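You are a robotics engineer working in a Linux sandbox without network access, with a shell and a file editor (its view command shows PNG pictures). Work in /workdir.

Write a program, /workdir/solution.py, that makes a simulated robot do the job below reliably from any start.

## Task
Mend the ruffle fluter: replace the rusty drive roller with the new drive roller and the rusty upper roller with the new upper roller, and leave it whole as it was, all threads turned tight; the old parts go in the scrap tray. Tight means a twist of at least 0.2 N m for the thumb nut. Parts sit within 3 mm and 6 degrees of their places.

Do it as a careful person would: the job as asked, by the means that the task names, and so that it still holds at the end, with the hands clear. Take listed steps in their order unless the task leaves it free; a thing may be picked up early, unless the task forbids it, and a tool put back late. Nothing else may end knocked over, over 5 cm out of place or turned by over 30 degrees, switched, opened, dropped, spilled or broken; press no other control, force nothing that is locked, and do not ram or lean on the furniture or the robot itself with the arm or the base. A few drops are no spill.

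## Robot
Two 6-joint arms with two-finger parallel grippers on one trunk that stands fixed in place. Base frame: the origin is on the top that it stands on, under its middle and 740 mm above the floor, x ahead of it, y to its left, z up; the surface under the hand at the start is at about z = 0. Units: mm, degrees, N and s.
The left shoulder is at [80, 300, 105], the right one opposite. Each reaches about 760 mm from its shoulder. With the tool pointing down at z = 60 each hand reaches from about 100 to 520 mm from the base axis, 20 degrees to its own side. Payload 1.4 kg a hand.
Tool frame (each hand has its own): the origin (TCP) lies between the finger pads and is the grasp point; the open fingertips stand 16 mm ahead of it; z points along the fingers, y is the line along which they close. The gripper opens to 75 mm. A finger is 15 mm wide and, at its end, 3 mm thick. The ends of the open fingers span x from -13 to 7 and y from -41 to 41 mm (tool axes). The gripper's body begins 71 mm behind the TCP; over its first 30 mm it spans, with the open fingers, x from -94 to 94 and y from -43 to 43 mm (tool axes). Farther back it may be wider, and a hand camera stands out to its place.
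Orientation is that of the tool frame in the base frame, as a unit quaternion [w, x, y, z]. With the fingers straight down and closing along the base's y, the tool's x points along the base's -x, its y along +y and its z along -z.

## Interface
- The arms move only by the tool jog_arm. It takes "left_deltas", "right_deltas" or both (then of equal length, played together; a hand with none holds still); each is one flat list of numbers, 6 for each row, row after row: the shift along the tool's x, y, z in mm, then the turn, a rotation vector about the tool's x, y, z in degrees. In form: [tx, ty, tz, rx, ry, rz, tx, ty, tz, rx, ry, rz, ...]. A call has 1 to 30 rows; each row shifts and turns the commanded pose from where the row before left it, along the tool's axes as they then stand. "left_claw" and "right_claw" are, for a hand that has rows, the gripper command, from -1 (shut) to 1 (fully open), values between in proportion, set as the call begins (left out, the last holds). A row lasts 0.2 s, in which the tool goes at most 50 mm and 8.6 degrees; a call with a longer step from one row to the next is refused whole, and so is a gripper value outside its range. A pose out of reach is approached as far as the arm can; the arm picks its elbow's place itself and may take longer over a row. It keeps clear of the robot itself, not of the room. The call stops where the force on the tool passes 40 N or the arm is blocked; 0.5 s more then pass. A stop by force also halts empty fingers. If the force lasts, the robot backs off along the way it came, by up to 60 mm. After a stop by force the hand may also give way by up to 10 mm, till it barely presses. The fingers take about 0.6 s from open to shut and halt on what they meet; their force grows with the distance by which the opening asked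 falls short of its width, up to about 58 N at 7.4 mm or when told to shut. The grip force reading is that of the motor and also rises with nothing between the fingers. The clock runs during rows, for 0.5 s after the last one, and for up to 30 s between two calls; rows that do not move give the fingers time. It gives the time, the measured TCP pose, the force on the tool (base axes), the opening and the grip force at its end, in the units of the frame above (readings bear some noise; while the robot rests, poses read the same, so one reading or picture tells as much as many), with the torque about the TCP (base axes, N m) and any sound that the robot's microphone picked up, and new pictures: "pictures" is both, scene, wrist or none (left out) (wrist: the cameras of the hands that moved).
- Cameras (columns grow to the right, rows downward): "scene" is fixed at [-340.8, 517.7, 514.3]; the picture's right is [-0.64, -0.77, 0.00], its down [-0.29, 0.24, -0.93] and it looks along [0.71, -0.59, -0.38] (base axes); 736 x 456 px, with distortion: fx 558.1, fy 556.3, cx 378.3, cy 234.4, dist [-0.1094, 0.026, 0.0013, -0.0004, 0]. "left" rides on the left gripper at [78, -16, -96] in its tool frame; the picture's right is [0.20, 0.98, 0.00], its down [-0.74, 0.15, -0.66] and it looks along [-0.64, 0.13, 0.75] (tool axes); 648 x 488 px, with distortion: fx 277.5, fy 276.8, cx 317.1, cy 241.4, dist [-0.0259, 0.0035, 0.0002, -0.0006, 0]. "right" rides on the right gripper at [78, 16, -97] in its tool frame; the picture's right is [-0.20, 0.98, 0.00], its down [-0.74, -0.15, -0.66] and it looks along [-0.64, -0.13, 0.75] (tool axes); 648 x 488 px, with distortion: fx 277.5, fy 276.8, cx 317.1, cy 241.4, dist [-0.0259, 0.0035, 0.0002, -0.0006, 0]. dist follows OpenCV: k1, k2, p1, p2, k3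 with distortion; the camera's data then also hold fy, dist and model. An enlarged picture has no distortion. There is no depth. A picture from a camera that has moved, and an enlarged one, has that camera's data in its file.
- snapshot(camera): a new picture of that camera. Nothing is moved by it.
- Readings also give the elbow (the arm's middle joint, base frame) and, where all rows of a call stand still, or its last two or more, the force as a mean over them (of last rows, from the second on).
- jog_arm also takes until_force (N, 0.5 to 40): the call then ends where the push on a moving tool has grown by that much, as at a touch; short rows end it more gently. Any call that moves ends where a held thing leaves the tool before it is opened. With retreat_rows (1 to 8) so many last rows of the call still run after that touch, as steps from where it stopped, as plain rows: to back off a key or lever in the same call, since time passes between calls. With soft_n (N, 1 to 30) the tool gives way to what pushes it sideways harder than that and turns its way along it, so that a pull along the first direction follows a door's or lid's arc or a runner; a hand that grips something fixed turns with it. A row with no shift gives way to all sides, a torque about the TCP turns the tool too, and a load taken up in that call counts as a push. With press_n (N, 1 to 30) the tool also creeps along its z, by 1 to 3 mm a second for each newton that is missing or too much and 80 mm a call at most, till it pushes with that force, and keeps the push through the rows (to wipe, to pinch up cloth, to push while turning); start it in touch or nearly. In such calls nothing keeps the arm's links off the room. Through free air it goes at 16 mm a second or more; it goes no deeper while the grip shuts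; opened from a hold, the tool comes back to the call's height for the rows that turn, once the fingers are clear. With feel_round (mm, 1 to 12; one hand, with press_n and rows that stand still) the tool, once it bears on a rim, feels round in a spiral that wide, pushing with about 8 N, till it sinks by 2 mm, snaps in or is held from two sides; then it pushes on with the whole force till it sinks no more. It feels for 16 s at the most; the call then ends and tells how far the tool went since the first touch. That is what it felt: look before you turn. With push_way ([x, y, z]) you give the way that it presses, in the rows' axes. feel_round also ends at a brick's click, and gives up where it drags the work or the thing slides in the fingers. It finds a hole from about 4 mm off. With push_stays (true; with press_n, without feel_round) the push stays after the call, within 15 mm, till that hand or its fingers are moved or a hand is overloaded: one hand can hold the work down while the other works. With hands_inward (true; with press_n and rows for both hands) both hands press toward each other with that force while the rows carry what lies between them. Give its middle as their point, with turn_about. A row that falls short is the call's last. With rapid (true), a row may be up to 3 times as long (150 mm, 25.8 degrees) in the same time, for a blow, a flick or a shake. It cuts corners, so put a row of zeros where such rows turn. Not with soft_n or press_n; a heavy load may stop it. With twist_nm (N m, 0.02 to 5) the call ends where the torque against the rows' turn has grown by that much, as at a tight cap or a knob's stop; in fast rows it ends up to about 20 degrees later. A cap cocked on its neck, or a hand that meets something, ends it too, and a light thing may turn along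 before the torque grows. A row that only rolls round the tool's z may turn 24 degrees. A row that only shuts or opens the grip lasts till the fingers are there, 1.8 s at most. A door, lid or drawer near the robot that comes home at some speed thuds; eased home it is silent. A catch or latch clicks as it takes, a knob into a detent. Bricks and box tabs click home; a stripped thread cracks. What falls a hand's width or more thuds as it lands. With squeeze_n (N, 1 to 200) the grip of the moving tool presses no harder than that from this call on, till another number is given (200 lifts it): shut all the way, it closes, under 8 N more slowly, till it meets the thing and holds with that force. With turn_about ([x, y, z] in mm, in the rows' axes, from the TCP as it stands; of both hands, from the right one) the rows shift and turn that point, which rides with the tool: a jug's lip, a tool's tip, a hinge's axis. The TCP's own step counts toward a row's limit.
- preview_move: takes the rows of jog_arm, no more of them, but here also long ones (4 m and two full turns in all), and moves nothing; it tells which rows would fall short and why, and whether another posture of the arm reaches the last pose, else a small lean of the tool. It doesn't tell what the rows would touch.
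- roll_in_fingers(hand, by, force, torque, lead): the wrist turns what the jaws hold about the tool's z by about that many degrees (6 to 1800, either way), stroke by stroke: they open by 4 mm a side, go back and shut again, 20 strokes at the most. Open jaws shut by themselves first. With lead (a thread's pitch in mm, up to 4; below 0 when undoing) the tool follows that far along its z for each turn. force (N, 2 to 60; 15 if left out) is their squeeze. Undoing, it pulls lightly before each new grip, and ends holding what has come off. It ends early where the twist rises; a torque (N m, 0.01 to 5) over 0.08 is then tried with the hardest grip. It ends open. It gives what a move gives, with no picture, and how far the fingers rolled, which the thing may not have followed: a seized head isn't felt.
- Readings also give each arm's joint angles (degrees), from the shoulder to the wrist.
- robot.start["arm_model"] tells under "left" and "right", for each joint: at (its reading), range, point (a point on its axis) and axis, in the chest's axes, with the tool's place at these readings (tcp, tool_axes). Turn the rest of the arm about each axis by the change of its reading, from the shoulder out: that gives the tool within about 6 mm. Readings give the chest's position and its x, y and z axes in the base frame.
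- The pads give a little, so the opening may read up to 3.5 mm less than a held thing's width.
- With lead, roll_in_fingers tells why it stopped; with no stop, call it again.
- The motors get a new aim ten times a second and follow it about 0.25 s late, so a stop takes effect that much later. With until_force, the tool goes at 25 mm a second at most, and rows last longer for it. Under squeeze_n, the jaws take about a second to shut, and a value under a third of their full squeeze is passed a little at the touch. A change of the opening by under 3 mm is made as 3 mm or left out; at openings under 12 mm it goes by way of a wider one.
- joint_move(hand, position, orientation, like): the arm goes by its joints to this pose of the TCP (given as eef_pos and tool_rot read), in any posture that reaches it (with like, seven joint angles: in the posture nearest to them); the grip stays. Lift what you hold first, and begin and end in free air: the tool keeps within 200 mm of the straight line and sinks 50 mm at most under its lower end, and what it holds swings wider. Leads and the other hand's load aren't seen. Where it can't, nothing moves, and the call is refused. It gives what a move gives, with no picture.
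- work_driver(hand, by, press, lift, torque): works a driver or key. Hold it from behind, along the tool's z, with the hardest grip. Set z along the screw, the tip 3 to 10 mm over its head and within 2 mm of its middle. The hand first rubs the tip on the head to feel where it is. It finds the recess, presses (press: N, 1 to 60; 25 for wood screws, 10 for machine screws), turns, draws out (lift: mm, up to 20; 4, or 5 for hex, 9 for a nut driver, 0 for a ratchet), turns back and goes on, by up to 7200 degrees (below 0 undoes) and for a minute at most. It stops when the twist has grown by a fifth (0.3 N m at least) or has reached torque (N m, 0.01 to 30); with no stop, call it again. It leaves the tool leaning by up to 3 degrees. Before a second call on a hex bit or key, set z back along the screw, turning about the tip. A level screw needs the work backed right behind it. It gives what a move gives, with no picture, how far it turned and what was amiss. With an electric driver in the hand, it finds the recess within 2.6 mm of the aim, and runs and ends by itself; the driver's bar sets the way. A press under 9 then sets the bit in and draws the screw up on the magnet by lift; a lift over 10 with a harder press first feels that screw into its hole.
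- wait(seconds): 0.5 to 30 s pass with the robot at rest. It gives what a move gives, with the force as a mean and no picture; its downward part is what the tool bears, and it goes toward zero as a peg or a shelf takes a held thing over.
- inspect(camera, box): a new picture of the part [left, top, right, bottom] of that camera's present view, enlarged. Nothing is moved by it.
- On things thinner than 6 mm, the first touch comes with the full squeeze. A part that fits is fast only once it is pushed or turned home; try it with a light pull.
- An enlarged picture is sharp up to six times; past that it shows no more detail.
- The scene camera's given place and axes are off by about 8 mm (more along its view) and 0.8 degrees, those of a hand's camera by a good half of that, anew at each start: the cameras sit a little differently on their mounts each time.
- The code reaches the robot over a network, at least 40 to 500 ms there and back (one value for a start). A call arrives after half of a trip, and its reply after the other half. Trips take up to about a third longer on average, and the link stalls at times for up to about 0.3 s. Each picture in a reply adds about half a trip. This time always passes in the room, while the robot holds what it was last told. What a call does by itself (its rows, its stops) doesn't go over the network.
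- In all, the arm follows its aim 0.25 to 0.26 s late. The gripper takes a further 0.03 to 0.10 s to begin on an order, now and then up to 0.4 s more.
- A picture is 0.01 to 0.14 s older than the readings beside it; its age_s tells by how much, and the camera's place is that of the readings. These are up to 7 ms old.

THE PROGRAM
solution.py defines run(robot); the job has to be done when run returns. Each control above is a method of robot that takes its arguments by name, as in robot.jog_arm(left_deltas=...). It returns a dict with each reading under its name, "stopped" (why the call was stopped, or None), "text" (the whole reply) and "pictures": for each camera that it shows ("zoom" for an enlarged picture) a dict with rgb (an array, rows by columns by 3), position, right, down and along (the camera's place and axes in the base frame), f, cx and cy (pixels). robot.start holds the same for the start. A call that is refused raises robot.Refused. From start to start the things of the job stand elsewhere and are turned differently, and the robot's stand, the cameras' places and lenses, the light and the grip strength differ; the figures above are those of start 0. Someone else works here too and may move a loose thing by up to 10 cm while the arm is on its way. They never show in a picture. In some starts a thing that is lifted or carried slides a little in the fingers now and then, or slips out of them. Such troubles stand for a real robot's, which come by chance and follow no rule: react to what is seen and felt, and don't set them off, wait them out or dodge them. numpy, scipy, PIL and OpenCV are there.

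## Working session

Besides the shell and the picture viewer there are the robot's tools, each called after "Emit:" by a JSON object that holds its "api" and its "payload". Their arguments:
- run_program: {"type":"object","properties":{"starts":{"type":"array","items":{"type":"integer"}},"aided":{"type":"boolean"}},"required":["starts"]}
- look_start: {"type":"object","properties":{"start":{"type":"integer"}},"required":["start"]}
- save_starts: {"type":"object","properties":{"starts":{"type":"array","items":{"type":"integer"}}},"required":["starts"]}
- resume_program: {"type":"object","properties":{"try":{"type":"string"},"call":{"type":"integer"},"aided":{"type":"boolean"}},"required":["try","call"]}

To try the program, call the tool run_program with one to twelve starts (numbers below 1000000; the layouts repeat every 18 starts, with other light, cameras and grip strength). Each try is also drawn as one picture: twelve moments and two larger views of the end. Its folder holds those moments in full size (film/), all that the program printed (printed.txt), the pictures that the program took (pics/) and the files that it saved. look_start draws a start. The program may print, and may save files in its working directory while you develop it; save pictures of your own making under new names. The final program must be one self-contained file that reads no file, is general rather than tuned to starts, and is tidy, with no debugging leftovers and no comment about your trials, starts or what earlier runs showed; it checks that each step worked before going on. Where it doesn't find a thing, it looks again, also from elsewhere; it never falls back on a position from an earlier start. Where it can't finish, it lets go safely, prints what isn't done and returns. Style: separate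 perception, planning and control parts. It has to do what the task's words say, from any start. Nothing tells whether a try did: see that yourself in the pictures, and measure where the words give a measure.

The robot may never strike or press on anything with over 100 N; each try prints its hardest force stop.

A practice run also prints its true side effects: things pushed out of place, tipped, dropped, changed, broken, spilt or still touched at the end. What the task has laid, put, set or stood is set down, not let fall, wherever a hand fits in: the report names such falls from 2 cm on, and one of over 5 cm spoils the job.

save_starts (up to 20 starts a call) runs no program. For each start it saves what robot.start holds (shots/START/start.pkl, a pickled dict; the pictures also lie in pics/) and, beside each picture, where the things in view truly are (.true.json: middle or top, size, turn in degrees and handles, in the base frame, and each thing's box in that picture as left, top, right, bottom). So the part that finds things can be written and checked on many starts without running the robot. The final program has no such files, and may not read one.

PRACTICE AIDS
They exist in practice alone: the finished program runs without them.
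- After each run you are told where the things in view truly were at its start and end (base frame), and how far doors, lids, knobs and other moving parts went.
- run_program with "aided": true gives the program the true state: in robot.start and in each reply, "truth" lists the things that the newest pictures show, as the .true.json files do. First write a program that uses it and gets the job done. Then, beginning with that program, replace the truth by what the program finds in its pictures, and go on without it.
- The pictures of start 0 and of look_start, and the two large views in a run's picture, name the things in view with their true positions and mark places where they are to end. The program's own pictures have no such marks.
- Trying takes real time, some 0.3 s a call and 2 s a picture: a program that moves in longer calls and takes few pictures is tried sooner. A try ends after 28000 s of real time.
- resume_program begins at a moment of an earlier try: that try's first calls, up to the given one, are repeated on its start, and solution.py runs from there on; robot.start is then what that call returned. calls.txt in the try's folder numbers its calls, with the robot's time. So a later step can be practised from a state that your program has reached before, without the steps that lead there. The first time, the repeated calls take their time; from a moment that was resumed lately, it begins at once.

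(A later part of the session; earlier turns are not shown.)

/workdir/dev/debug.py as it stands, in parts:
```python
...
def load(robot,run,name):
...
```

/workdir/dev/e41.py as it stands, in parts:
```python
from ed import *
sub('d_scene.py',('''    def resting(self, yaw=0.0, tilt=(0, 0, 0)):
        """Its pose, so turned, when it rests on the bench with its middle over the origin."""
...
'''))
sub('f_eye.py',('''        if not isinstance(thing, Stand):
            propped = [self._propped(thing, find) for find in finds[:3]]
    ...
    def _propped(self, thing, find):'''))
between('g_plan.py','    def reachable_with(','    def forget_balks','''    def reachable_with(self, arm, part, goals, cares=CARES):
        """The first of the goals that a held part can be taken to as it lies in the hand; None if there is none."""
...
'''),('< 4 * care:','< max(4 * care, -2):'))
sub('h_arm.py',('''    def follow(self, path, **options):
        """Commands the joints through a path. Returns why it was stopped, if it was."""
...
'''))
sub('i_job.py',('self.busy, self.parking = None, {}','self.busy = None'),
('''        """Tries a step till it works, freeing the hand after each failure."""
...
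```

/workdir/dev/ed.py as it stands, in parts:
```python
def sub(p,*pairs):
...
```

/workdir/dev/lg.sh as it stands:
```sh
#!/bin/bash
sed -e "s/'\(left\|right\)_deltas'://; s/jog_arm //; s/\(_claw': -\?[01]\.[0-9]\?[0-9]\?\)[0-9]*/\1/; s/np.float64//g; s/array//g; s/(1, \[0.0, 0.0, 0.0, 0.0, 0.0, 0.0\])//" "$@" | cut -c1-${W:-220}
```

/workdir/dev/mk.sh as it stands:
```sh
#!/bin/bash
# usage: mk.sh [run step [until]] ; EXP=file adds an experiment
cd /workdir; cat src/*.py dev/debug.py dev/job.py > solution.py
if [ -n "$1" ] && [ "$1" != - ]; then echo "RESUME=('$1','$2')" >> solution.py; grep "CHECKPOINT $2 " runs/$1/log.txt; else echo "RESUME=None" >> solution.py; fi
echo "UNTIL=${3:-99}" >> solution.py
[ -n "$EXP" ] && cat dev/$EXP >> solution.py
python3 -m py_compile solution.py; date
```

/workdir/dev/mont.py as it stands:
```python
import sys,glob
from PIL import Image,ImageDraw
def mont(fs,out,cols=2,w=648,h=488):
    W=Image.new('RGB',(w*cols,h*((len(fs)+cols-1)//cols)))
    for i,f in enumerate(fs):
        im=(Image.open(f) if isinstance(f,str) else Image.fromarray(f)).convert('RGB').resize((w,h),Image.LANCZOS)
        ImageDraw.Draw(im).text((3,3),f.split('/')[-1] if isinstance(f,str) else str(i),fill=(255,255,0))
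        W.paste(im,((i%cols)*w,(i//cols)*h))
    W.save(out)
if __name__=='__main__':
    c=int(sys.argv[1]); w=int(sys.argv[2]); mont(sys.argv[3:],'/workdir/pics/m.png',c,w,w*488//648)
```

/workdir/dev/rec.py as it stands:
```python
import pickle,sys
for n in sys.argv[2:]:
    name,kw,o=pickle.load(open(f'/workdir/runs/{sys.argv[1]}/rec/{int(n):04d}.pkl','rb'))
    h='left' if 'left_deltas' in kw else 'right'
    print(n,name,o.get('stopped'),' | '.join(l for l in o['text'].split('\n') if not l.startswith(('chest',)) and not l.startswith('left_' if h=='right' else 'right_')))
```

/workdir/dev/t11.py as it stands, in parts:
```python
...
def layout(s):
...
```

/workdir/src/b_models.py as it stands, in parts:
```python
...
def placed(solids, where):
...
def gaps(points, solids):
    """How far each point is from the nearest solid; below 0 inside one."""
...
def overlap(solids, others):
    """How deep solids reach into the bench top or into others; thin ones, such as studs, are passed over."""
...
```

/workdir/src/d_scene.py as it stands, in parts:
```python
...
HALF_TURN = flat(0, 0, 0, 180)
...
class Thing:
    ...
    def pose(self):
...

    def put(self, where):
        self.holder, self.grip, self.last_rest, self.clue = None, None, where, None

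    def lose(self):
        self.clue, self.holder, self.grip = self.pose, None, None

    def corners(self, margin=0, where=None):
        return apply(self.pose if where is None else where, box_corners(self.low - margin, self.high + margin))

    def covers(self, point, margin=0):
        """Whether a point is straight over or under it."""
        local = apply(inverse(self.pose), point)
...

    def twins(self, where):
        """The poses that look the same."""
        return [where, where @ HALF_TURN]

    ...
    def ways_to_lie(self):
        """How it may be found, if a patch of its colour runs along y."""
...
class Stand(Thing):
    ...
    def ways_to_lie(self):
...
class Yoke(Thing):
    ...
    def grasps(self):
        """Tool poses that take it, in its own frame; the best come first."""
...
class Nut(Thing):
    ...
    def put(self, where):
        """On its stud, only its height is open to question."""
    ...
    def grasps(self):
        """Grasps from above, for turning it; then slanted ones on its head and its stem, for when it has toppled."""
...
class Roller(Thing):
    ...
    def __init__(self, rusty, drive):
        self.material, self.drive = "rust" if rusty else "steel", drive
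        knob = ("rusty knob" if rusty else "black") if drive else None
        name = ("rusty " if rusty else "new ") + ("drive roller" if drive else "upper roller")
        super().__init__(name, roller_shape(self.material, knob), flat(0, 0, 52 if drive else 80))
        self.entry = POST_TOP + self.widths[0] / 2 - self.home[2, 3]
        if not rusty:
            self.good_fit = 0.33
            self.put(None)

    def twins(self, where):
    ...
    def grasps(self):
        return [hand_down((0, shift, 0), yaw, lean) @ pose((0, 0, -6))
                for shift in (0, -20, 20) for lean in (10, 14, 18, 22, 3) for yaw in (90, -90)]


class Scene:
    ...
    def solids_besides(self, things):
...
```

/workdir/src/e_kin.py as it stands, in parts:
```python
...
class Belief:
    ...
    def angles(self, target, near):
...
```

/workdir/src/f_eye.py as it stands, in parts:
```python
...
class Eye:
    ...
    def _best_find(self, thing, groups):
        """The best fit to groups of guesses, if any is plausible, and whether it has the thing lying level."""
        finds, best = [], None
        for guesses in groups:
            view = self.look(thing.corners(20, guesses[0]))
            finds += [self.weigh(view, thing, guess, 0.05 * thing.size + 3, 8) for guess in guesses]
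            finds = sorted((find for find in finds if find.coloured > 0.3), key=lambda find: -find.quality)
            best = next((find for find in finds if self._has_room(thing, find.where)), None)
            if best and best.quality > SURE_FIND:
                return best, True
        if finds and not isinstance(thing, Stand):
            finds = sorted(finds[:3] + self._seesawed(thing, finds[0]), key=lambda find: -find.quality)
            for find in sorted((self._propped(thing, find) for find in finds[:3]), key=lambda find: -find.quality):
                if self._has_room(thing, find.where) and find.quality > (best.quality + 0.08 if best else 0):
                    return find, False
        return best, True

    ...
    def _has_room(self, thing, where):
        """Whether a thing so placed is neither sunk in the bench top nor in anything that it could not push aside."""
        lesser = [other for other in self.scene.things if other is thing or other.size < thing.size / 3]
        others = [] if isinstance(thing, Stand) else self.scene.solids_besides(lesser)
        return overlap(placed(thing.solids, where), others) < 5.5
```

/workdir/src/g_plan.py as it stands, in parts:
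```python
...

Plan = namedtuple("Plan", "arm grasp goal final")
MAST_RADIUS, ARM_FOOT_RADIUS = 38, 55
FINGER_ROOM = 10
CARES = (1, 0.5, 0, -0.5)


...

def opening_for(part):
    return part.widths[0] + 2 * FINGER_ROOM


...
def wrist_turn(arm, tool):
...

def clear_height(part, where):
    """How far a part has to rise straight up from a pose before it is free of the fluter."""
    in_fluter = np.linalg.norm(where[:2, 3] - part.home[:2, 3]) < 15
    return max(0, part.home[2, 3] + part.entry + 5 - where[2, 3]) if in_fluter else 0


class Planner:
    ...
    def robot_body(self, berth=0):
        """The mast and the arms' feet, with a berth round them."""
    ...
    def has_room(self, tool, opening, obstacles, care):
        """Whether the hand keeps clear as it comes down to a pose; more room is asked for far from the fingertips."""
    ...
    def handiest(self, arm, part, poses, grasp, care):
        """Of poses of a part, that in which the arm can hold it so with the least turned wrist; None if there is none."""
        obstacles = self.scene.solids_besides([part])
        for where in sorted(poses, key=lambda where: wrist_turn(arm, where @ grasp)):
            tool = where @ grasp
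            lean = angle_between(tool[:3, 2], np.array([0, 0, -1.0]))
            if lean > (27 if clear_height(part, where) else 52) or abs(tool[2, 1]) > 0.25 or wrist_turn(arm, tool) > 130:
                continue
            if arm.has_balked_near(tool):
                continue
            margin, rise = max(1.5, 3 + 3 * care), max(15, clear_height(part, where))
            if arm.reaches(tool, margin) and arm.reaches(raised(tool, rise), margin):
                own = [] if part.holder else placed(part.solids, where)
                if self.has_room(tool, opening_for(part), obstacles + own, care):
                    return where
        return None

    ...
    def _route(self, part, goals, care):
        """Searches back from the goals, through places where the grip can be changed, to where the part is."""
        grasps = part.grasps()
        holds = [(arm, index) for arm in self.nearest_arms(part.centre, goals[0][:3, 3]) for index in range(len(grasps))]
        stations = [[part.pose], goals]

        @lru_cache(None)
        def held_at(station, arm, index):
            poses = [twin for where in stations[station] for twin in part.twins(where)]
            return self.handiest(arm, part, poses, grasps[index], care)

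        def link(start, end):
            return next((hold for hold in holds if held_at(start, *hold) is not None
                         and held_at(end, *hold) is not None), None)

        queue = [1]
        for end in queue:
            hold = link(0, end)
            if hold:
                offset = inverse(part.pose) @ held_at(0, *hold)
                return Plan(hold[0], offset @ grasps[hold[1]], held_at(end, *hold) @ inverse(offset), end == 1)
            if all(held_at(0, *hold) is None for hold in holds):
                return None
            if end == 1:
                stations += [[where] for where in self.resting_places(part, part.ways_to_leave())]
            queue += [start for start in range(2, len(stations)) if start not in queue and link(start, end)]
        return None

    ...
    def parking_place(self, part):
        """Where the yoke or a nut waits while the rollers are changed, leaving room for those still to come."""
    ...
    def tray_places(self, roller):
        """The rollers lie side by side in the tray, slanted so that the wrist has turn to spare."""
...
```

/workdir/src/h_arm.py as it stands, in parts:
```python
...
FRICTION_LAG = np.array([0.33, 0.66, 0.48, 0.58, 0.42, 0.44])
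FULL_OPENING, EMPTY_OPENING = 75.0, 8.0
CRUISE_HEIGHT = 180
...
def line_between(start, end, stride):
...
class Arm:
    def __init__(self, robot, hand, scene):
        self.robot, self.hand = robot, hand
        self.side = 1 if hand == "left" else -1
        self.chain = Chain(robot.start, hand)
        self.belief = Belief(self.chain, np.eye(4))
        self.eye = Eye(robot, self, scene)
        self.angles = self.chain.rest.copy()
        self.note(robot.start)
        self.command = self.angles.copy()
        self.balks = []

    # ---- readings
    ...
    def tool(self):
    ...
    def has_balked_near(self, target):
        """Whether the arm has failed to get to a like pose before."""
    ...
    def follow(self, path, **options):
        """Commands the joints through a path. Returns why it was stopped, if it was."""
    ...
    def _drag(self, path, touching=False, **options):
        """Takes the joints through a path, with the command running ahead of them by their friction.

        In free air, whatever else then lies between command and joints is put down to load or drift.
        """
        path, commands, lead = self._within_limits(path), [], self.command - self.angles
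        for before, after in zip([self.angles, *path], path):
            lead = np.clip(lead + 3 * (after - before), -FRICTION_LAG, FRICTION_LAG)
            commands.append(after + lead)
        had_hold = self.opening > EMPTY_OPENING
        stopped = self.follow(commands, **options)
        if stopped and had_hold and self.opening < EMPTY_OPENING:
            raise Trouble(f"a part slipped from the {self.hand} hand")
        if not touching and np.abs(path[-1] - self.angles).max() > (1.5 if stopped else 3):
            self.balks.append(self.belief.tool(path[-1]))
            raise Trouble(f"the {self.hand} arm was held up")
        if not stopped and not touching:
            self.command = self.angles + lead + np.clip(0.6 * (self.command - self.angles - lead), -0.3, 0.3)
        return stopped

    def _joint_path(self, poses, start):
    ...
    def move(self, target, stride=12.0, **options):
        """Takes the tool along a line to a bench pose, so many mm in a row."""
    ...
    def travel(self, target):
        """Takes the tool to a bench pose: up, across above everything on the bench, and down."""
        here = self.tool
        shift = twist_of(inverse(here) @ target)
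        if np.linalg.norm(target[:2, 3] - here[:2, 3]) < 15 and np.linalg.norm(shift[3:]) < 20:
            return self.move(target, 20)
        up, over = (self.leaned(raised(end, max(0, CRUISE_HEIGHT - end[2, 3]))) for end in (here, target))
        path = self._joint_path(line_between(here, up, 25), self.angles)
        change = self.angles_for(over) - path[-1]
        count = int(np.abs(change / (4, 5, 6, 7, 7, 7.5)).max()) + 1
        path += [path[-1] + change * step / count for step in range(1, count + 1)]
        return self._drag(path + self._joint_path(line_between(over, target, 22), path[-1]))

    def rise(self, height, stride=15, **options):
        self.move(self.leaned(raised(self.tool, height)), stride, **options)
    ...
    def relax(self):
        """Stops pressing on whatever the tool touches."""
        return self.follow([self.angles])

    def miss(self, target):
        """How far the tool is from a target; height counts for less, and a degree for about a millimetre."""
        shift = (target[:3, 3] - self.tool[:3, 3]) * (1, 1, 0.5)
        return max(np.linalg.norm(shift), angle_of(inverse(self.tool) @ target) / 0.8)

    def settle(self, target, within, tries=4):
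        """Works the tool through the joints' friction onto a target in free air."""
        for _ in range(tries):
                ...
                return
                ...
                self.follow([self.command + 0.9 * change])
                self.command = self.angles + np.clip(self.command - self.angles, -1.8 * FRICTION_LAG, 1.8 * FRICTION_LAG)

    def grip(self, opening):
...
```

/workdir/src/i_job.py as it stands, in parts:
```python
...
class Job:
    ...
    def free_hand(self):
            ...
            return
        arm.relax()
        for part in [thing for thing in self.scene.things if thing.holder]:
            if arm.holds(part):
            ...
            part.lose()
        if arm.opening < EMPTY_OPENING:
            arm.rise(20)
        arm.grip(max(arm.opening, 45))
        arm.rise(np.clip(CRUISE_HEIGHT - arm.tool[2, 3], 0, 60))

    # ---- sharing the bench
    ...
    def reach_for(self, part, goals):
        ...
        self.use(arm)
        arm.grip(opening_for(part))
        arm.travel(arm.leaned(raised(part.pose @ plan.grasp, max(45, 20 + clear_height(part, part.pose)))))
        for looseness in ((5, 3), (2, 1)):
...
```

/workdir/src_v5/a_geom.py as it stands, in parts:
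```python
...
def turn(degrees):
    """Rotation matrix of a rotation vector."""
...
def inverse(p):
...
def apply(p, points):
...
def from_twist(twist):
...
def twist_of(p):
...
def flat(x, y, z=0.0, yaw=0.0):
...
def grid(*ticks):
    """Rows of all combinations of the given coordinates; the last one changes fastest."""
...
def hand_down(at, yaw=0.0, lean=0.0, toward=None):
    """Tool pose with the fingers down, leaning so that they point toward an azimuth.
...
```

```bash
cd /workdir; cat dev/lib.py | head -50; L=$(grep -n '!!' runs/030_start47/log.txt | sed -n 3p | cut -d: -f1); sed -n "$((L-22)),$((L-16))p" runs/030_start47/log.txt | grep -v '^  fit' | W=170 dev/lg.sh; python3 dev/rec.py 030_start47 301 304 | cut -c1-300
```

```text
import glob,pickle,sys
sys.path.insert(0,'/workdir/dev')
for _f in sorted(glob.glob('/workdir/src/[a-y]_*.py')): exec(compile(open(_f).read(),_f,'exec'))
np.set_printoptions(suppress=True,linewidth=200,precision=2)
from mont import mont
def overlay(view,edges,k=1,col=(0,255,255),im=None,gamma=1):
    if im is None: im=cv2.resize(((view.rgb/255.)**gamma*255).astype(np.uint8),None,fx=k,fy=k,interpolation=cv2.INTER_CUBIC)
    for p in edges.pixels: cv2.circle(im,tuple(((p+.5)*k*8-4).astype(int)),8,col,-1,cv2.LINE_AA,3)
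    return im
def reading(r,h):
    w,x,y,z=r[h+'_tool_rot'];return pose(r[h+'_eef_pos'],Rotation.from_quat([x,y,z,w]).as_matrix())
def calib(pic,r,h):
    v=View(pic);nom=inverse(camera_pose(pic))@reading(r,h);op=r[h+'_opening']
    A=adjoint(inverse(nom));m=match(v,lambda T:finger_edges(v,T,op),nom,A@spread(4,4,4,.3,.3,.3)@A.T)
    return v,nom,m
def recs(run):
    return {int(f[-8:-4]):pickle.load(open(f,'rb')) for f in sorted(glob.glob(f'/workdir/runs/{run}/rec/*.pkl'))}
def pic_of(o):
    p=dict(next(iter(o['pictures'].values())));p['rgb']=cv2.imdecode(p['rgb'],1);return p
def view_of(rgb,f,c,free=None):
    v=object.__new__(View);v.rgb=rgb;v.focal=f;v.centre=c;v.size=np.array(rgb.shape[1::-1]);v.free=np.ones(rgb.shape[:2],np.uint8) if free is None else free;v._blurred={};v.tint=(0,0);return v
def wire(v,solids,im=None,col=(255,255,0),k=1):
    if im is None: im=cv2.resize(v.rgb,None,fx=k,fy=k,interpolation=cv2.INTER_CUBIC)
    P=np.vstack([outline(s,1.5)[:,0] for s in solids]);P=P[v.shows(P)];d,_=cast(solids,P);P=P[d>1-.6/P[:,2]]
    for p in v.project(P): cv2.circle(im,tuple(((p+.5)*k*8-4).astype(int)),6,col,-1,cv2.LINE_AA,3)
    return im
def load_fit(run,n):
    d=pickle.load(open(f'/workdir/runs/{run}/fits/{n:03d}.pkl','rb'))
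    v=view_of(cv2.imdecode(d['png'],1),d['f'],d['c'],cv2.imdecode(d['free'],0))
    return v,[Solid(*s) for s in d['args'][0]],[Solid(*s) for s in d['args'][1]],d['prior'],d['cov'],Match(*d['found'])
  = sight rusty upper roller [55.7, -113.0, 27.6] [55.7, -113.1, 27.7, -10.9, 4.0, -40.8]  err[-1.3, -2.1, 4.7] tilt81 
>>> pick rusty upper roller ([30.7, -299.6, 18.2, -0.2, 0.2, -15.3])
>>>> reach_for rusty upper roller ([30.7, -299.6, 18.2, -0.2, 0.2, -15.3])
  = transfer (right,[0.0, -1.5, 5.8, -119.8, 119.8, 14.7],[30.7, -299.6, 18.2, -0.2, 0.2, -15.3],True)
  #296 t496.3 {'right_claw': 0.28,  } -> p[337.2, -185.2, 193.9] F[2.3, 1.2, 1.1] M[0.07, -0.02, 0.06] op48.0 g0.0  
301 jog_arm None time_s: 503.0 | right_eef_pos: [377.1, -117.9, 38.2] | right_tool_rot: [0.043, -0.409, 0.912, -0.007] | right_contact_force: [4.2, -6.6, 9.0] | right_ft_torque: [0.94, 0.47, 0.16] | right_opening: 47.4 | right_gripper_force: 0.1 | right_joint angles: [32.5, 27.7, 0.0, 89.4, 58.2, 91
304 jog_arm None time_s: 505.9 | right_eef_pos: [376.4, -116.9, 39.2] | right_tool_rot: [0.048, -0.408, 0.912, -0.019] | right_contact_force: [6.6, -13.9, 17.3] | right_ft_torque: [1.59, 0.95, 0.25] | right_opening: 46.5 | right_gripper_force: 0.0 | right_joint angles: [33.2, 27.3, 0.0, 89.9, 57.9, 
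```

```bash
cd /workdir; for s in 66 69; do echo == $s; grep -n '!!\|= sight\|= transfer' runs/030_start$s/log.txt | awk -F: '{a[NR]=$0} END{for(i=1;i<=NR;i++) if (a[i] ~ /INJECT/) l=i; for(i=l;i<=NR && i<l+22;i++) print a[i]}' | W=150 dev/lg.sh; done
```

```text
== 66
651:!! INJECT drop 0.6 7 12
657:!! hover a part slipped from the left hand call 387
672:  = sight yoke None [-99.6, -30.2, -0.1, -0.3, -0.2, -0.1]  err[-21.7, -6.2, -8.1] tilt17 
689:  = sight yoke [-79.6, -24.6, 23.0] [-99.6, -30.2, -0.1, -0.3, -0.2, -0.1]  err[-21.7, -6.2, -8.1] tilt17 
697:  = sight yoke None [-99.6, -30.2, -0.1, -0.3, -0.2, -0.1]  err[-21.7, -6.2, -8.1] tilt17 
716:  = sight yoke [-78.4, -24.5, 20.2] [-75.0, -24.5, 8.8, -0.2, -16.4, -0.2]  err[-0.4, -0.5, 0.3] tilt17 
719:!! transfer no hand can take the yoke where it has to go call 414
727:!! transfer no hand can take the yoke where it has to go call 417
746:  = sight scrap tray [0.8, -291.3, 15.4] [0.8, -291.2, 0.2, -0.2, 0.2, 0.2]  err[0.9, -1.1, 0.2] tilt0 
755:  = sight cradle [33.1, 278.5, 18.7] [33.0, 278.6, 0.1, 0.2, 0.1, -11.4]  err[2.0, -0.5, -0.4] tilt0 
774:  = sight yoke [-78.3, -25.0, 20.9] [-75.0, -24.5, 8.8, -0.2, -16.4, -0.2]  err[-0.4, -0.5, 0.3] tilt17 
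792:  = sight yoke [-78.4, -24.9, 20.8] [-75.0, -24.5, 8.8, -0.2, -16.4, -0.2]  err[-0.4, -0.5, 0.3] tilt17 
809:  = sight yoke [-78.0, -24.9, 20.6] [-75.0, -24.5, 8.8, -0.2, -16.4, -0.2]  err[-0.4, -0.5, 0.3] tilt17 
826:  = sight yoke [-78.3, -24.7, 20.7] [-75.0, -24.5, 8.8, -0.2, -16.4, -0.2]  err[-0.4, -0.5, 0.3] tilt17 
842:  = sight yoke [-78.6, -24.3, 20.5] [-75.2, -24.5, 8.9, -0.2, -16.5, -0.1]  err[-0.6, -0.4, 0.4] tilt17 
851:  = sight left thumb nut [-90.8, 102.6, 17.0] [-90.8, 102.6, 0.0, -0.0, -0.0, -60.0]  err[0.2, 0.6, 0.0] tilt0 
860:  = sight right thumb nut [-153.2, -181.2, 17.1] [-153.1, -181.2, 0.0, -0.0, -0.0, 15.8]  err[-2.1, -1.2, 0.0] tilt0 
880:  = sight rusty drive roller [-32.0, -287.6, 23.3] [-28.8, -278.3, 21.7, -3.8, 0.6, -15.2]  err[-0.3, -1.8, 0.4] tilt87 
889:  = sight rusty upper roller [29.9, -303.4, 18.8] [30.0, -303.1, 18.2, -0.4, 0.2, -14.6]  err[1.0, -1.1, 0.2] tilt90 
893:!! transfer no hand can take the yoke where it has to go call 484
901:!! transfer no hand can take the yoke where it has to go call 487
909:!! transfer no hand can take the yoke where it has to go call 490
== 69
543:!! INJECT drop 0.6 13 21
549:!! hover a part slipped from the left hand call 341
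562:  = sight cradle [-4.2, 254.5, 20.2] [-3.9, 254.2, 0.7, 0.1, -0.1, 4.9]  err[0.0, 0.1, 0.2] tilt0 
585:  = sight new upper roller [-11.5, 29.4, 94.8] [35.5, 257.1, 35.6, 0.1, -0.1, 4.7]  err[-111.5, 129.1, 21.6] tilt90 
606:  = sight new upper roller [-44.6, 252.9, 35.6] [35.5, 257.1, 35.6, 0.1, -0.1, 4.7]  err[-111.5, 129.1, 21.6] tilt90 
626:  = sight new upper roller [-3.4, 106.4, 176.6] [35.5, 257.1, 35.6, 0.1, -0.1, 4.7]  err[-111.5, 129.1, 21.6] tilt90 
644:  = sight new upper roller [-18.7, 20.0, 95.4] [35.5, 257.1, 35.6, 0.1, -0.1, 4.7]  err[-111.5, 129.1, 21.6] tilt90 
664:  = sight new upper roller [91.1, 100.9, 185.4] [91.1, 100.9, 185.3, 5.2, -0.3, 15.8]  err[-55.9, -27.1, 171.3] tilt90 
667:!! transfer no hand can take the new upper roller where it has to go call 390
675:!! transfer no hand can take the new upper roller where it has to go call 393
694:  = sight scrap tray [-0.1, -291.4, 15.9] [-0.2, -291.2, 0.5, -0.3, 0.1, -0.2]  err[-0.1, -1.1, 0.5] tilt0 
703:  = sight cradle [-4.1, 254.4, 20.1] [-4.0, 254.3, 1.0, 0.2, -0.1, 4.8]  err[-0.1, 0.2, 0.5] tilt0 
721:  = sight yoke [-126.0, -30.7, 12.4] [-125.9, -31.0, 0.2, -0.3, 0.0, -0.3]  err[-0.9, -0.9, 0.2] tilt0 
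730:  = sight left thumb nut [-122.3, 112.0, 17.0] [-122.3, 112.0, 0.0, -0.0, -0.0, -30.0]  err[0.7, 0.0, 0.0] tilt0 
739:  = sight right thumb nut [-158.0, -174.8, 17.0] [-158.0, -174.7, 0.0, 0.0, -0.0, 15.0]  err[-1.0, -0.7, 0.0] tilt0 
748:  = sight rusty drive roller [-30.0, -285.4, 22.9] [-27.4, -275.9, 21.9, -3.9, 0.5, -14.9]  err[-0.9, -1.3, 0.6] tilt87 
755:  = sight rusty upper roller [31.3, -300.8, 19.1] [31.4, -300.5, 18.6, -0.4, 0.1, -15.9]  err[-0.6, -1.5, 0.6] tilt90 
775:  = sight new upper roller [50.7, 70.6, 192.0] [50.7, 70.6, 192.0, -7.7, -2.1, 11.1]  err[-96.3, -57.4, 178.0] tilt90 
779:  = transfer (left,[0.0, 1.5, 5.8, 119.8, 119.8, -14.7],[0.0, 0.0, 80.0, 0.0, 0.0, -0.0],True)
784:!! expect the new upper roller is not where it was call 446
807:  = sight new upper roller [29.1, 58.2, 192.0] [50.7, 70.6, 192.0, -7.7, -2.1, 11.1]  err[-96.3, -57.4, 178.0] tilt90 
824:  = sight new upper roller [19.0, 56.4, 192.0] [18.8, 56.4, 192.0, -7.7, -2.0, 9.3]  err[-128.2, -71.6, 178.0] tilt90 
```

```bash
cd /workdir; ls runs/030_start69/film | tail -3; python3 dev/mont.py 2 736 start0/pics/000_scene.png runs/030_start69/film/$(ls runs/030_start69/film | tail -1); python3 - <<'E'
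import json,glob
for s in range(18):
    f=glob.glob(f'/workdir/shots/{s}/pics/*scene*.true.json')
    if not f: continue
    T=json.load(open(f[0])); T=T if isinstance(T,list) else T.get('things',T)
    print(s,[(t['name'],t.get('centre') or t.get('middle') or t.get('top'),t.get('size'),t.get('turn')) for t in T if 'leaf' in t['name']])
E
```

```text
09_1054s.png
10_1301s.png
11_1479s.png
0 [('leaflet', [579.0, -70.0, 133.0], [420.0, 193.0, 265.0], None)]
1 [('leaflet', [611.0, -85.0, 133.0], [420.0, 193.0, 265.0], None)]
2 [('leaflet', [593.0, -181.0, 133.0], [420.0, 193.0, 265.0], None)]
3 [('leaflet', [507.0, 78.0, 133.0], [420.0, 193.0, 265.0], None)]
4 [('leaflet', [616.0, -63.0, 133.0], [420.0, 193.0, 265.0], None)]
5 [('leaflet', [573.0, -31.0, 133.0], [420.0, 193.0, 265.0], None)]
6 [('leaflet', [559.0, 47.0, 133.0], [420.0, 193.0, 265.0], None)]
7 [('leaflet', [539.0, 108.0, 133.0], [420.0, 193.0, 265.0], None)]
8 [('leaflet', [591.0, -121.0, 133.0], [420.0, 193.0, 265.0], None)]
9 [('leaflet', [567.0, 99.0, 133.0], [420.0, 193.0, 265.0], None)]
10 [('leaflet', [551.0, 125.0, 133.0], [420.0, 193.0, 265.0], None)]
11 [('leaflet', [623.0, -44.0, 133.0], [420.0, 193.0, 265.0], None)]
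12 [('leaflet', [576.0, 114.0, 133.0], [420.0, 193.0, 265.0], None)]
13 [('leaflet', [605.0, 92.0, 133.0], [420.0, 193.0, 265.0], None)]
14 [('leaflet', [601.0, 17.0, 133.0], [420.0, 193.0, 265.0], None)]
15 [('leaflet', [584.0, -74.0, 133.0], [420.0, 193.0, 265.0], None)]
16 [('leaflet', [538.0, 2.0, 133.0], [420.0, 193.0, 265.0], None)]
17 [('leaflet', [586.0, 23.0, 133.0], [420.0, 193.0, 265.0], None)]
```

View /workdir/pics/m.png

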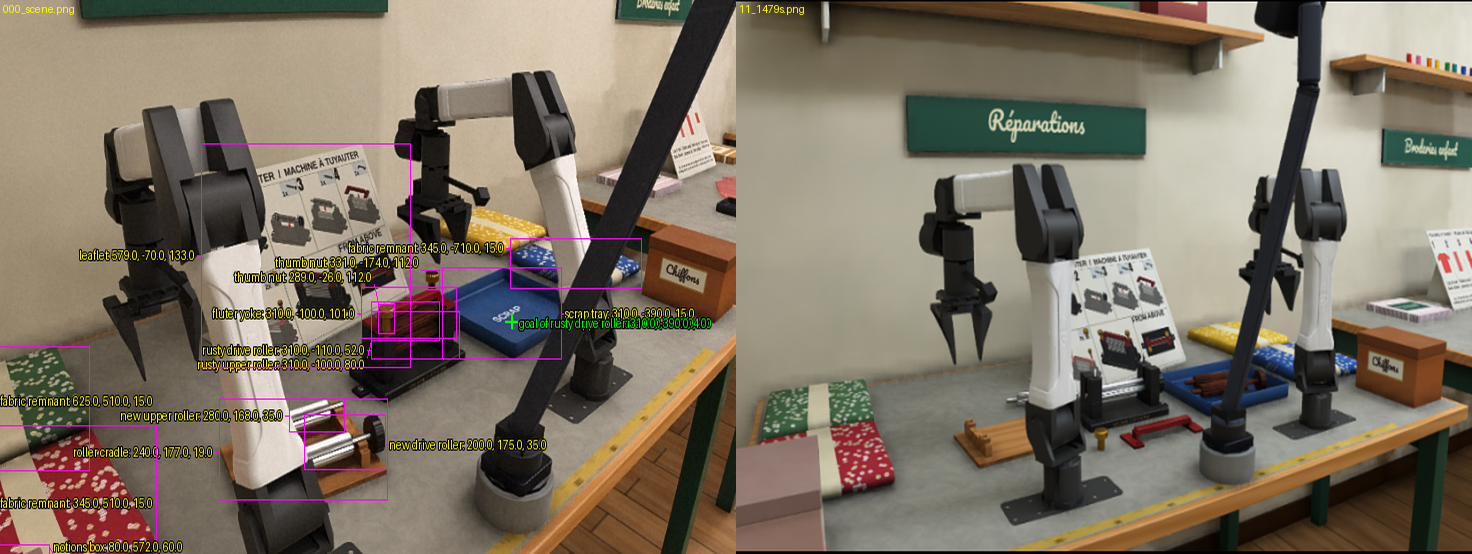

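```bash
cd /workdir; rm -rf src_v6; cp -r src src_v6; cd dev; cat > p1.py <<'E'
from ed import *
sub('h_arm.py',
("""        self.command = self.angles.copy()
        self.balks = []
""","""        self.command, self.pent_up = self.angles.copy(), np.zeros(6)
        self.balks = []
"""),
("""                self.command = self.angles.copy()
                return reply""","""                self.command, self.pent_up = self.angles.copy(), np.zeros(6)
                return reply"""),
("""        stopped = self.follow(commands, **options)
        if stopped and had_hold""","""        stopped = self.follow(commands, **options)
        if not stopped and not touching and np.abs(path[-1] - self.angles).max() > 3:
            stopped = self.follow([self.command + np.clip(path[-1] - self.angles, -4, 4)])
        if stopped and had_hold"""),
("""            self.command = self.angles + lead + np.clip(0.6 * (self.command - self.angles - lead), -0.3, 0.3)
        return stopped
""","""            self._rebase(lead + np.clip(0.6 * (self.command - self.angles - lead), -0.3, 0.3))
        return stopped

    def _rebase(self, lead):
        \"\"\"Takes the command to be so far ahead of the joints. Should the rest be a touch after all, it is pent up.\"\"\"
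        self.pent_up += self.command - self.angles - lead
        self.command = self.angles + lead
"""),
("""        return self._drag(path + self._joint_path(line_between(over, target, 22), path[-1]))
""","""        self._drag(path + self._joint_path(line_between(over, target, 22), path[-1]))
        self.pent_up = np.zeros(6)
"""),
("""            return self.move(target, 20)
        up, over""","""            self.move(target, 20)
            return
        up, over"""),
("""        return self.follow([self.angles])

""","""        return self.follow([self.angles])

    def back_off(self):
        \"\"\"Gives up all the pressure that may have been pent up since the last travel.\"\"\"
        self._rebase(self.command - self.angles + self.pent_up)
        self.relax()

"""),
("""                self.command = self.angles + np.clip(self.command - self.angles, -1.8 * FRICTION_LAG, 1.8 * FRICTION_LAG)
""","""                self._rebase(np.clip(self.command - self.angles, -1.8 * FRICTION_LAG, 1.8 * FRICTION_LAG))
"""),
)
sub('i_job.py',
("""        arm.relax()
        for part in [thing""","""        arm.back_off()
        for part in [thing"""),
("""        arm.grip(opening_for(part))
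        arm.travel""","""        arm.grip(plan.opening)
        arm.travel"""),
("""        if arm.opening < EMPTY_OPENING:
            arm.rise(20)
        arm.grip(max(arm.opening, 45))
        arm.rise(np.clip(CRUISE_HEIGHT - arm.tool[2, 3], 0, 60))
""","""        if arm.opening < EMPTY_OPENING:
            arm.rise(20)
        arm.grip(max(arm.opening, 38))
        arm.rise(np.clip(CRUISE_HEIGHT - arm.tool[2, 3], 0, 60))
"""),
)
sub('g_plan.py',
('"arm grasp goal final"','"arm grasp opening goal final"'),
("""FINGER_ROOM = 10
CARES = (1, 0.5, 0, -0.5)
""","""CARES = (1, 0.5, 0.2, 0, -0.5)
"""),
("""def opening_for(part):
    return part.widths[0] + 2 * FINGER_ROOM
""","""def opening_for(part, care=1):
    return part.widths[0] + (20 if care >= 0.5 else 11)
"""),
("""        \"\"\"Of poses of a part, that in which the arm can hold it so with the least turned wrist; None if there is none.\"\"\"
""","""        \"\"\"Of poses of a part, that in which the arm holds it so with the least turned wrist and the most level jaws.

        None if it can do so in none of them.
        \"\"\"
"""),
("key=lambda where: wrist_turn(arm, where @ grasp)):","key=lambda where: wrist_turn(arm, where @ grasp) + 4 * cant_of(where @ grasp)):"),
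("""            if lean > (27 if clear_height(part, where) else 52) or abs(tool[2, 1]) > 0.25 or wrist_turn(arm, tool) > 130:
                continue
            if arm.has_balked_near(tool):
                continue
""","""            if lean > (27 if clear_height(part, where) else 52) or cant_of(tool) > 29 - 14.5 * care:
                continue
            if wrist_turn(arm, tool) > 130 or arm.has_balked_near(tool):
                continue
"""),
("self.has_room(tool, opening_for(part), obstacles","self.has_room(tool, opening_for(part, care), obstacles"),
("""                return Plan(hold[0], offset @ grasps[hold[1]], held_at(end, *hold) @ inverse(offset), end == 1)
""","""                return Plan(hold[0], offset @ grasps[hold[1]], opening_for(part, care),
                            held_at(end, *hold) @ inverse(offset), end == 1)
"""),
("""def clear_height(part""","""def cant_of(tool):
    \"\"\"How far from level the jaws close.\"\"\"
    return np.degrees(np.arcsin(min(1, abs(tool[2, 1]))))


def clear_height(part"""),
)
sub('d_scene.py',
("""    def twins(self, where):
        return [where] if self.drive else [where, where @ HALF_TURN]
""","""    def put(self, where):
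        \"\"\"How it is rolled about its axis does not matter.\"\"\"
        super().put(self._rolled(where, np.degrees(np.arctan2(where[2, 0], where[2, 2]))))

    def _rolled(self, where, degrees):
        return where @ pose(rotation=turn((0, degrees, 0)))

    def twins(self, where):
        ways_round = [where] if self.drive else [where, where @ HALF_TURN]
        return [self._rolled(way, degrees) for way in ways_round for degrees in (0, -16, 16)]
"""),
("""            self.good_fit = 0.33
            self.put(None)
""","""            self.good_fit, self.last_rest = 0.33, None
"""),
("""        return [hand_down((0, shift, 0), yaw, lean) @ pose((0, 0, -6))
                for shift in (0, -20, 20) for lean in (10, 14, 18, 22, 3) for yaw in (90, -90)]
""","""        \"\"\"The shallow grasps leave room for the hand to lean aside, away from something tall.\"\"\"
        return [hand_down((0, shift, 0), yaw, lean) @ pose((0, 0, -back))
                for back in (6, 11.5) for shift in (0, -20, 20) for lean in (10, 14, 18, 22, 3) for yaw in (90, -90)]
"""),
)
sub('f_eye.py',
("""        \"\"\"Whether a thing so placed is neither sunk in the bench top nor in anything that it could not push aside.\"\"\"
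""","""        \"\"\"Whether a thing so placed neither floats nor is sunk in the bench top or in what it could not push aside.\"\"\"
"""),
("return overlap(placed(thing.solids, where), others) < 5.5","return -25 < overlap(placed(thing.solids, where), others) < 5.5"),
)
E
python3 p1.py; sed -i 's/_has_room/_can_rest/g' ../src/f_eye.py; grep -n "put(\|FINGER_ROOM" ../src/*.py | cut -c1-150; cat t11.py
```

```text
../src/d_scene.py:40:    def put(self, where):
../src/d_scene.py:115:    def put(self, where):
../src/d_scene.py:117:        super().put(where)
../src/d_scene.py:156:    def put(self, where):
../src/d_scene.py:158:        super().put(self._rolled(where, np.degrees(np.arctan2(where[2, 0], where[2, 2]))))
../src/d_scene.py:227:        thing.put(where)
../src/i_job.py:228:        part.put(where)
../src/i_job.py:330:            nut.put(pose(nut.home[:3, 3] + (0, 0, height), nut.pose[:3, :3]))
../src/i_job.py:352:        nut.put(raised(seated, np.clip(nut.pose[2, 3] - PLATE_TOP, 0, THREAD_LENGTH)))
../src/i_job.py:361:            nut.put(raised(nut.pose, -min(height, PITCH * (start - end) / 360)))
from lib import *
import time,json
class R: start=pickle.load(open('/workdir/shots/0/start.pkl','rb'))
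def layout(s):
    T={}
    for f in glob.glob(f'/workdir/shots/{s}/**/*.true.json',recursive=True):
        for t in (lambda d:d if isinstance(d,list) else d['things'])(json.load(open(f))):
            if 'centre' in t:T[t['name']]=t
    o=np.array(T['fluter yoke']['centre'])*(1,1,0);J=Job(R);S=J.scene
    for A in J.arms: A.belief=Belief(A.chain,flat(*o))
    c=T['roller cradle'];S.cradle.put(flat(*(c['centre']-o)[:2],0,c['yaw']+90));S.tray.put(flat(0,-290))
    S.new_drive.put(S.cradle.pose@flat(-40,0,35));S.new_upper.put(S.cradle.pose@flat(40,0,35))
    return J,S,o
if __name__=='__main__':
  for s in range(18):
    J,S,o=layout(s);P=J.planner;out=[];t=time.time()
    def do(th,g):
        for lee in CARES:
            p=P._route(th,g,lee)
            if p: break
        else: out.append('FAIL');th.put(g[0]);return
        th.put(p.goal);out.append(f"{p.arm.hand[0]}{angle_between(p.grasp[:3,2],-np.eye(3)[2]):.0f}"+(f'L{lee}' if lee!=1 else '')+('' if p.final else 'VIA')+(str((g[0][:2,3]+o[:2]).astype(int).tolist()) if g[0][2,3]==0 else ''))
    for th in(*S.nuts,S.yoke): do(th,[P.parking_place(th)])
    for th in(S.rusty_upper,S.rusty_drive): do(th,P.tray_places(th))
    for th in(S.new_drive,S.new_upper,S.yoke,*S.nuts): do(th,[th.home])
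    print(s,o[:2],*out,round(time.time()-t,1))
```

```bash
cd /workdir/dev; python3 t11.py | cut -c1-140 | awk 'NR<=3 || /L|VIA|FAIL/'; cat > t39.py <<'E'
from t11 import *
def case(s,name,tw,goal):
    J,S,o=layout(s);P=J.planner
    for th in(*S.nuts,S.yoke): th.put(P.parking_place(th))
    th=getattr(S,name);th.put(from_twist(np.array(tw,float)))
    if name=='rusty_drive': S.rusty_upper.put(P.tray_places(S.rusty_upper)[0])
    t=time.time();g=P.tray_places(th) if goal=='tray' else [th.home]
    for care in CARES:
        p=P._route(th,g,care)
        if p: break
    if not p: print(s,name,'FAIL',round(time.time()-t,1));return
    tool=th.pose@p.grasp
    print(s,name,care,p.arm.hand,p.final,p.opening,'cant',round(cant_of(tool)),twist_of(p.grasp).round(),round(time.time()-t,1))
case(47%18,'rusty_upper',[57.8,-111,25.1,-9,3.2,-41],'tray')
case(70%18,'rusty_drive',[21,-140,17.5,-2.5,2.5,-96],'tray')
case(66%18,'yoke',[-75,-24.5,8.8,-.2,-16.4,-.2],'home')
case(69%18,'new_upper',[147,128,14,0,0,10],'home')
E
python3 t39.py
```

```text
0 [ 310. -100.] l12[120, 140] r3[210, -190] r5[190, -50] r10 r10 l18 l18 r5 l12 r3 1.6
1 [310. -50.] l6[190, 110] r6[190, -170] r5[190, -30] r10 r10 l10 l10 r5 l6 r6 1.2
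2 [ 310. -100.] l12[190, 90] r3[210, -190] r5[190, -50] r10 r10 l18 l18 r5 l12 r3 1.5
11 rusty_upper 0.5 right True 48 cant 16 [   2.   -1.    6.  121. -124.  -28.] 1.9
16 rusty_drive 0.2 right True 39 cant 0 [  -0.  -21.   11. -126.  126.    3.] 6.3
12 yoke 0.5 left True 36 cant 16 [  0.   1.  24. 125. 125.  -5.] 0.0
15 new_upper 1 left True 48 cant 0 [  0.   1.   6. 122. 122. -11.] 0.0
```

```bash
cd /workdir/dev; nproc; cat > t40.py <<'E'
from t11 import *
from multiprocessing import Pool
def case(k):
    rng=np.random.default_rng(k);s=rng.integers(18);J,S,o=layout(s);P=J.planner
    for th in(*S.nuts,S.yoke): th.put(P.parking_place(th))
    name=['rusty_upper','rusty_drive','new_drive','new_upper','yoke'][k%5];th=getattr(S,name)
    if name!='rusty_upper': S.rusty_upper.put(P.tray_places(S.rusty_upper)[0])
    if k%5>1: S.rusty_drive.put(P.tray_places(S.rusty_drive)[0])
    if k%5>2: S.new_drive.put(S.new_drive.home)
    if k%5>3: S.new_upper.put(S.new_upper.home)
    while 1:
        y=rng.uniform(-200,0) if k%5<2 else rng.uniform(0,200) if k%5<4 else rng.uniform(-80,80)
        w=flat(rng.uniform(-130,110 if k%5<4 else 0),y,0,rng.uniform(0,360))@th.ways_to_lie()[0]
        if gaps(apply(w,grid((-14,14),range(-85,86,5),8 if name=='yoke' else 0)),S.solids_besides([th])+P.robot_body()).min()>0: break
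    th.put(w);t=time.time();g=P.tray_places(th) if k%5<2 else [th.home]
    for care in CARES:
        p=P._route(th,g,care)
        if p: break
    return name,(care if p else 'FAIL'),p and p.final,s,twist_of(w)[[0,1,5]].round(),round(time.time()-t)
if __name__=='__main__':
    R_=Pool(8).map(case,range(200))
    from collections import Counter
    print(Counter((r[1],r[2]) for r in R_))
    for r in R_:
        if r[1] in('FAIL',-.5): print(r)
E
OMP_NUM_THREADS=1 OPENBLAS_NUM_THREADS=1 python3 t40.py
```

```text
2
Counter({(1, True): 119, (0.5, True): 44, (-0.5, True): 10, (1, False): 9, (0.2, True): 8, (0, True): 5, (0.2, False): 3, ('FAIL', None): 1, (0, False): 1})
('rusty_drive', -0.5, True, np.int64(8), array([  31.,   -7., -117.]), 39)
('rusty_drive', -0.5, True, np.int64(2), array([ -87., -143.,  -76.]), 57)
('rusty_upper', -0.5, True, np.int64(16), array([ -89., -128.,   94.]), 103)
('rusty_upper', -0.5, True, np.int64(17), array([  13., -137.,   98.]), 89)
('rusty_drive', -0.5, True, np.int64(1), array([ -60., -141.,  -85.]), 52)
('new_drive', 'FAIL', None, np.int64(8), array([-82.,  21., 179.]), 166)
('new_drive', -0.5, True, np.int64(9), array([-36., 111., 131.]), 75)
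('rusty_upper', -0.5, True, np.int64(9), array([-90., -61., 173.]), 50)
('rusty_upper', -0.5, True, np.int64(14), array([  75., -142., -100.]), 57)
('rusty_upper', -0.5, True, np.int64(5), array([  39., -139.,   85.]), 41)
('rusty_drive', -0.5, True, np.int64(1), array([  47.,   -9., -123.]), 38)
```

```bash
cd /workdir; rm -rf dev/claims; mkdir dev/claims; EXP=x8.py dev/mk.sh -; du -sh runs; df -h /workdir | tail -1
```

```text
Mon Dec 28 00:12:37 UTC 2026
23G	runs
/dev/vda        252G   25G   58G  30% /
```

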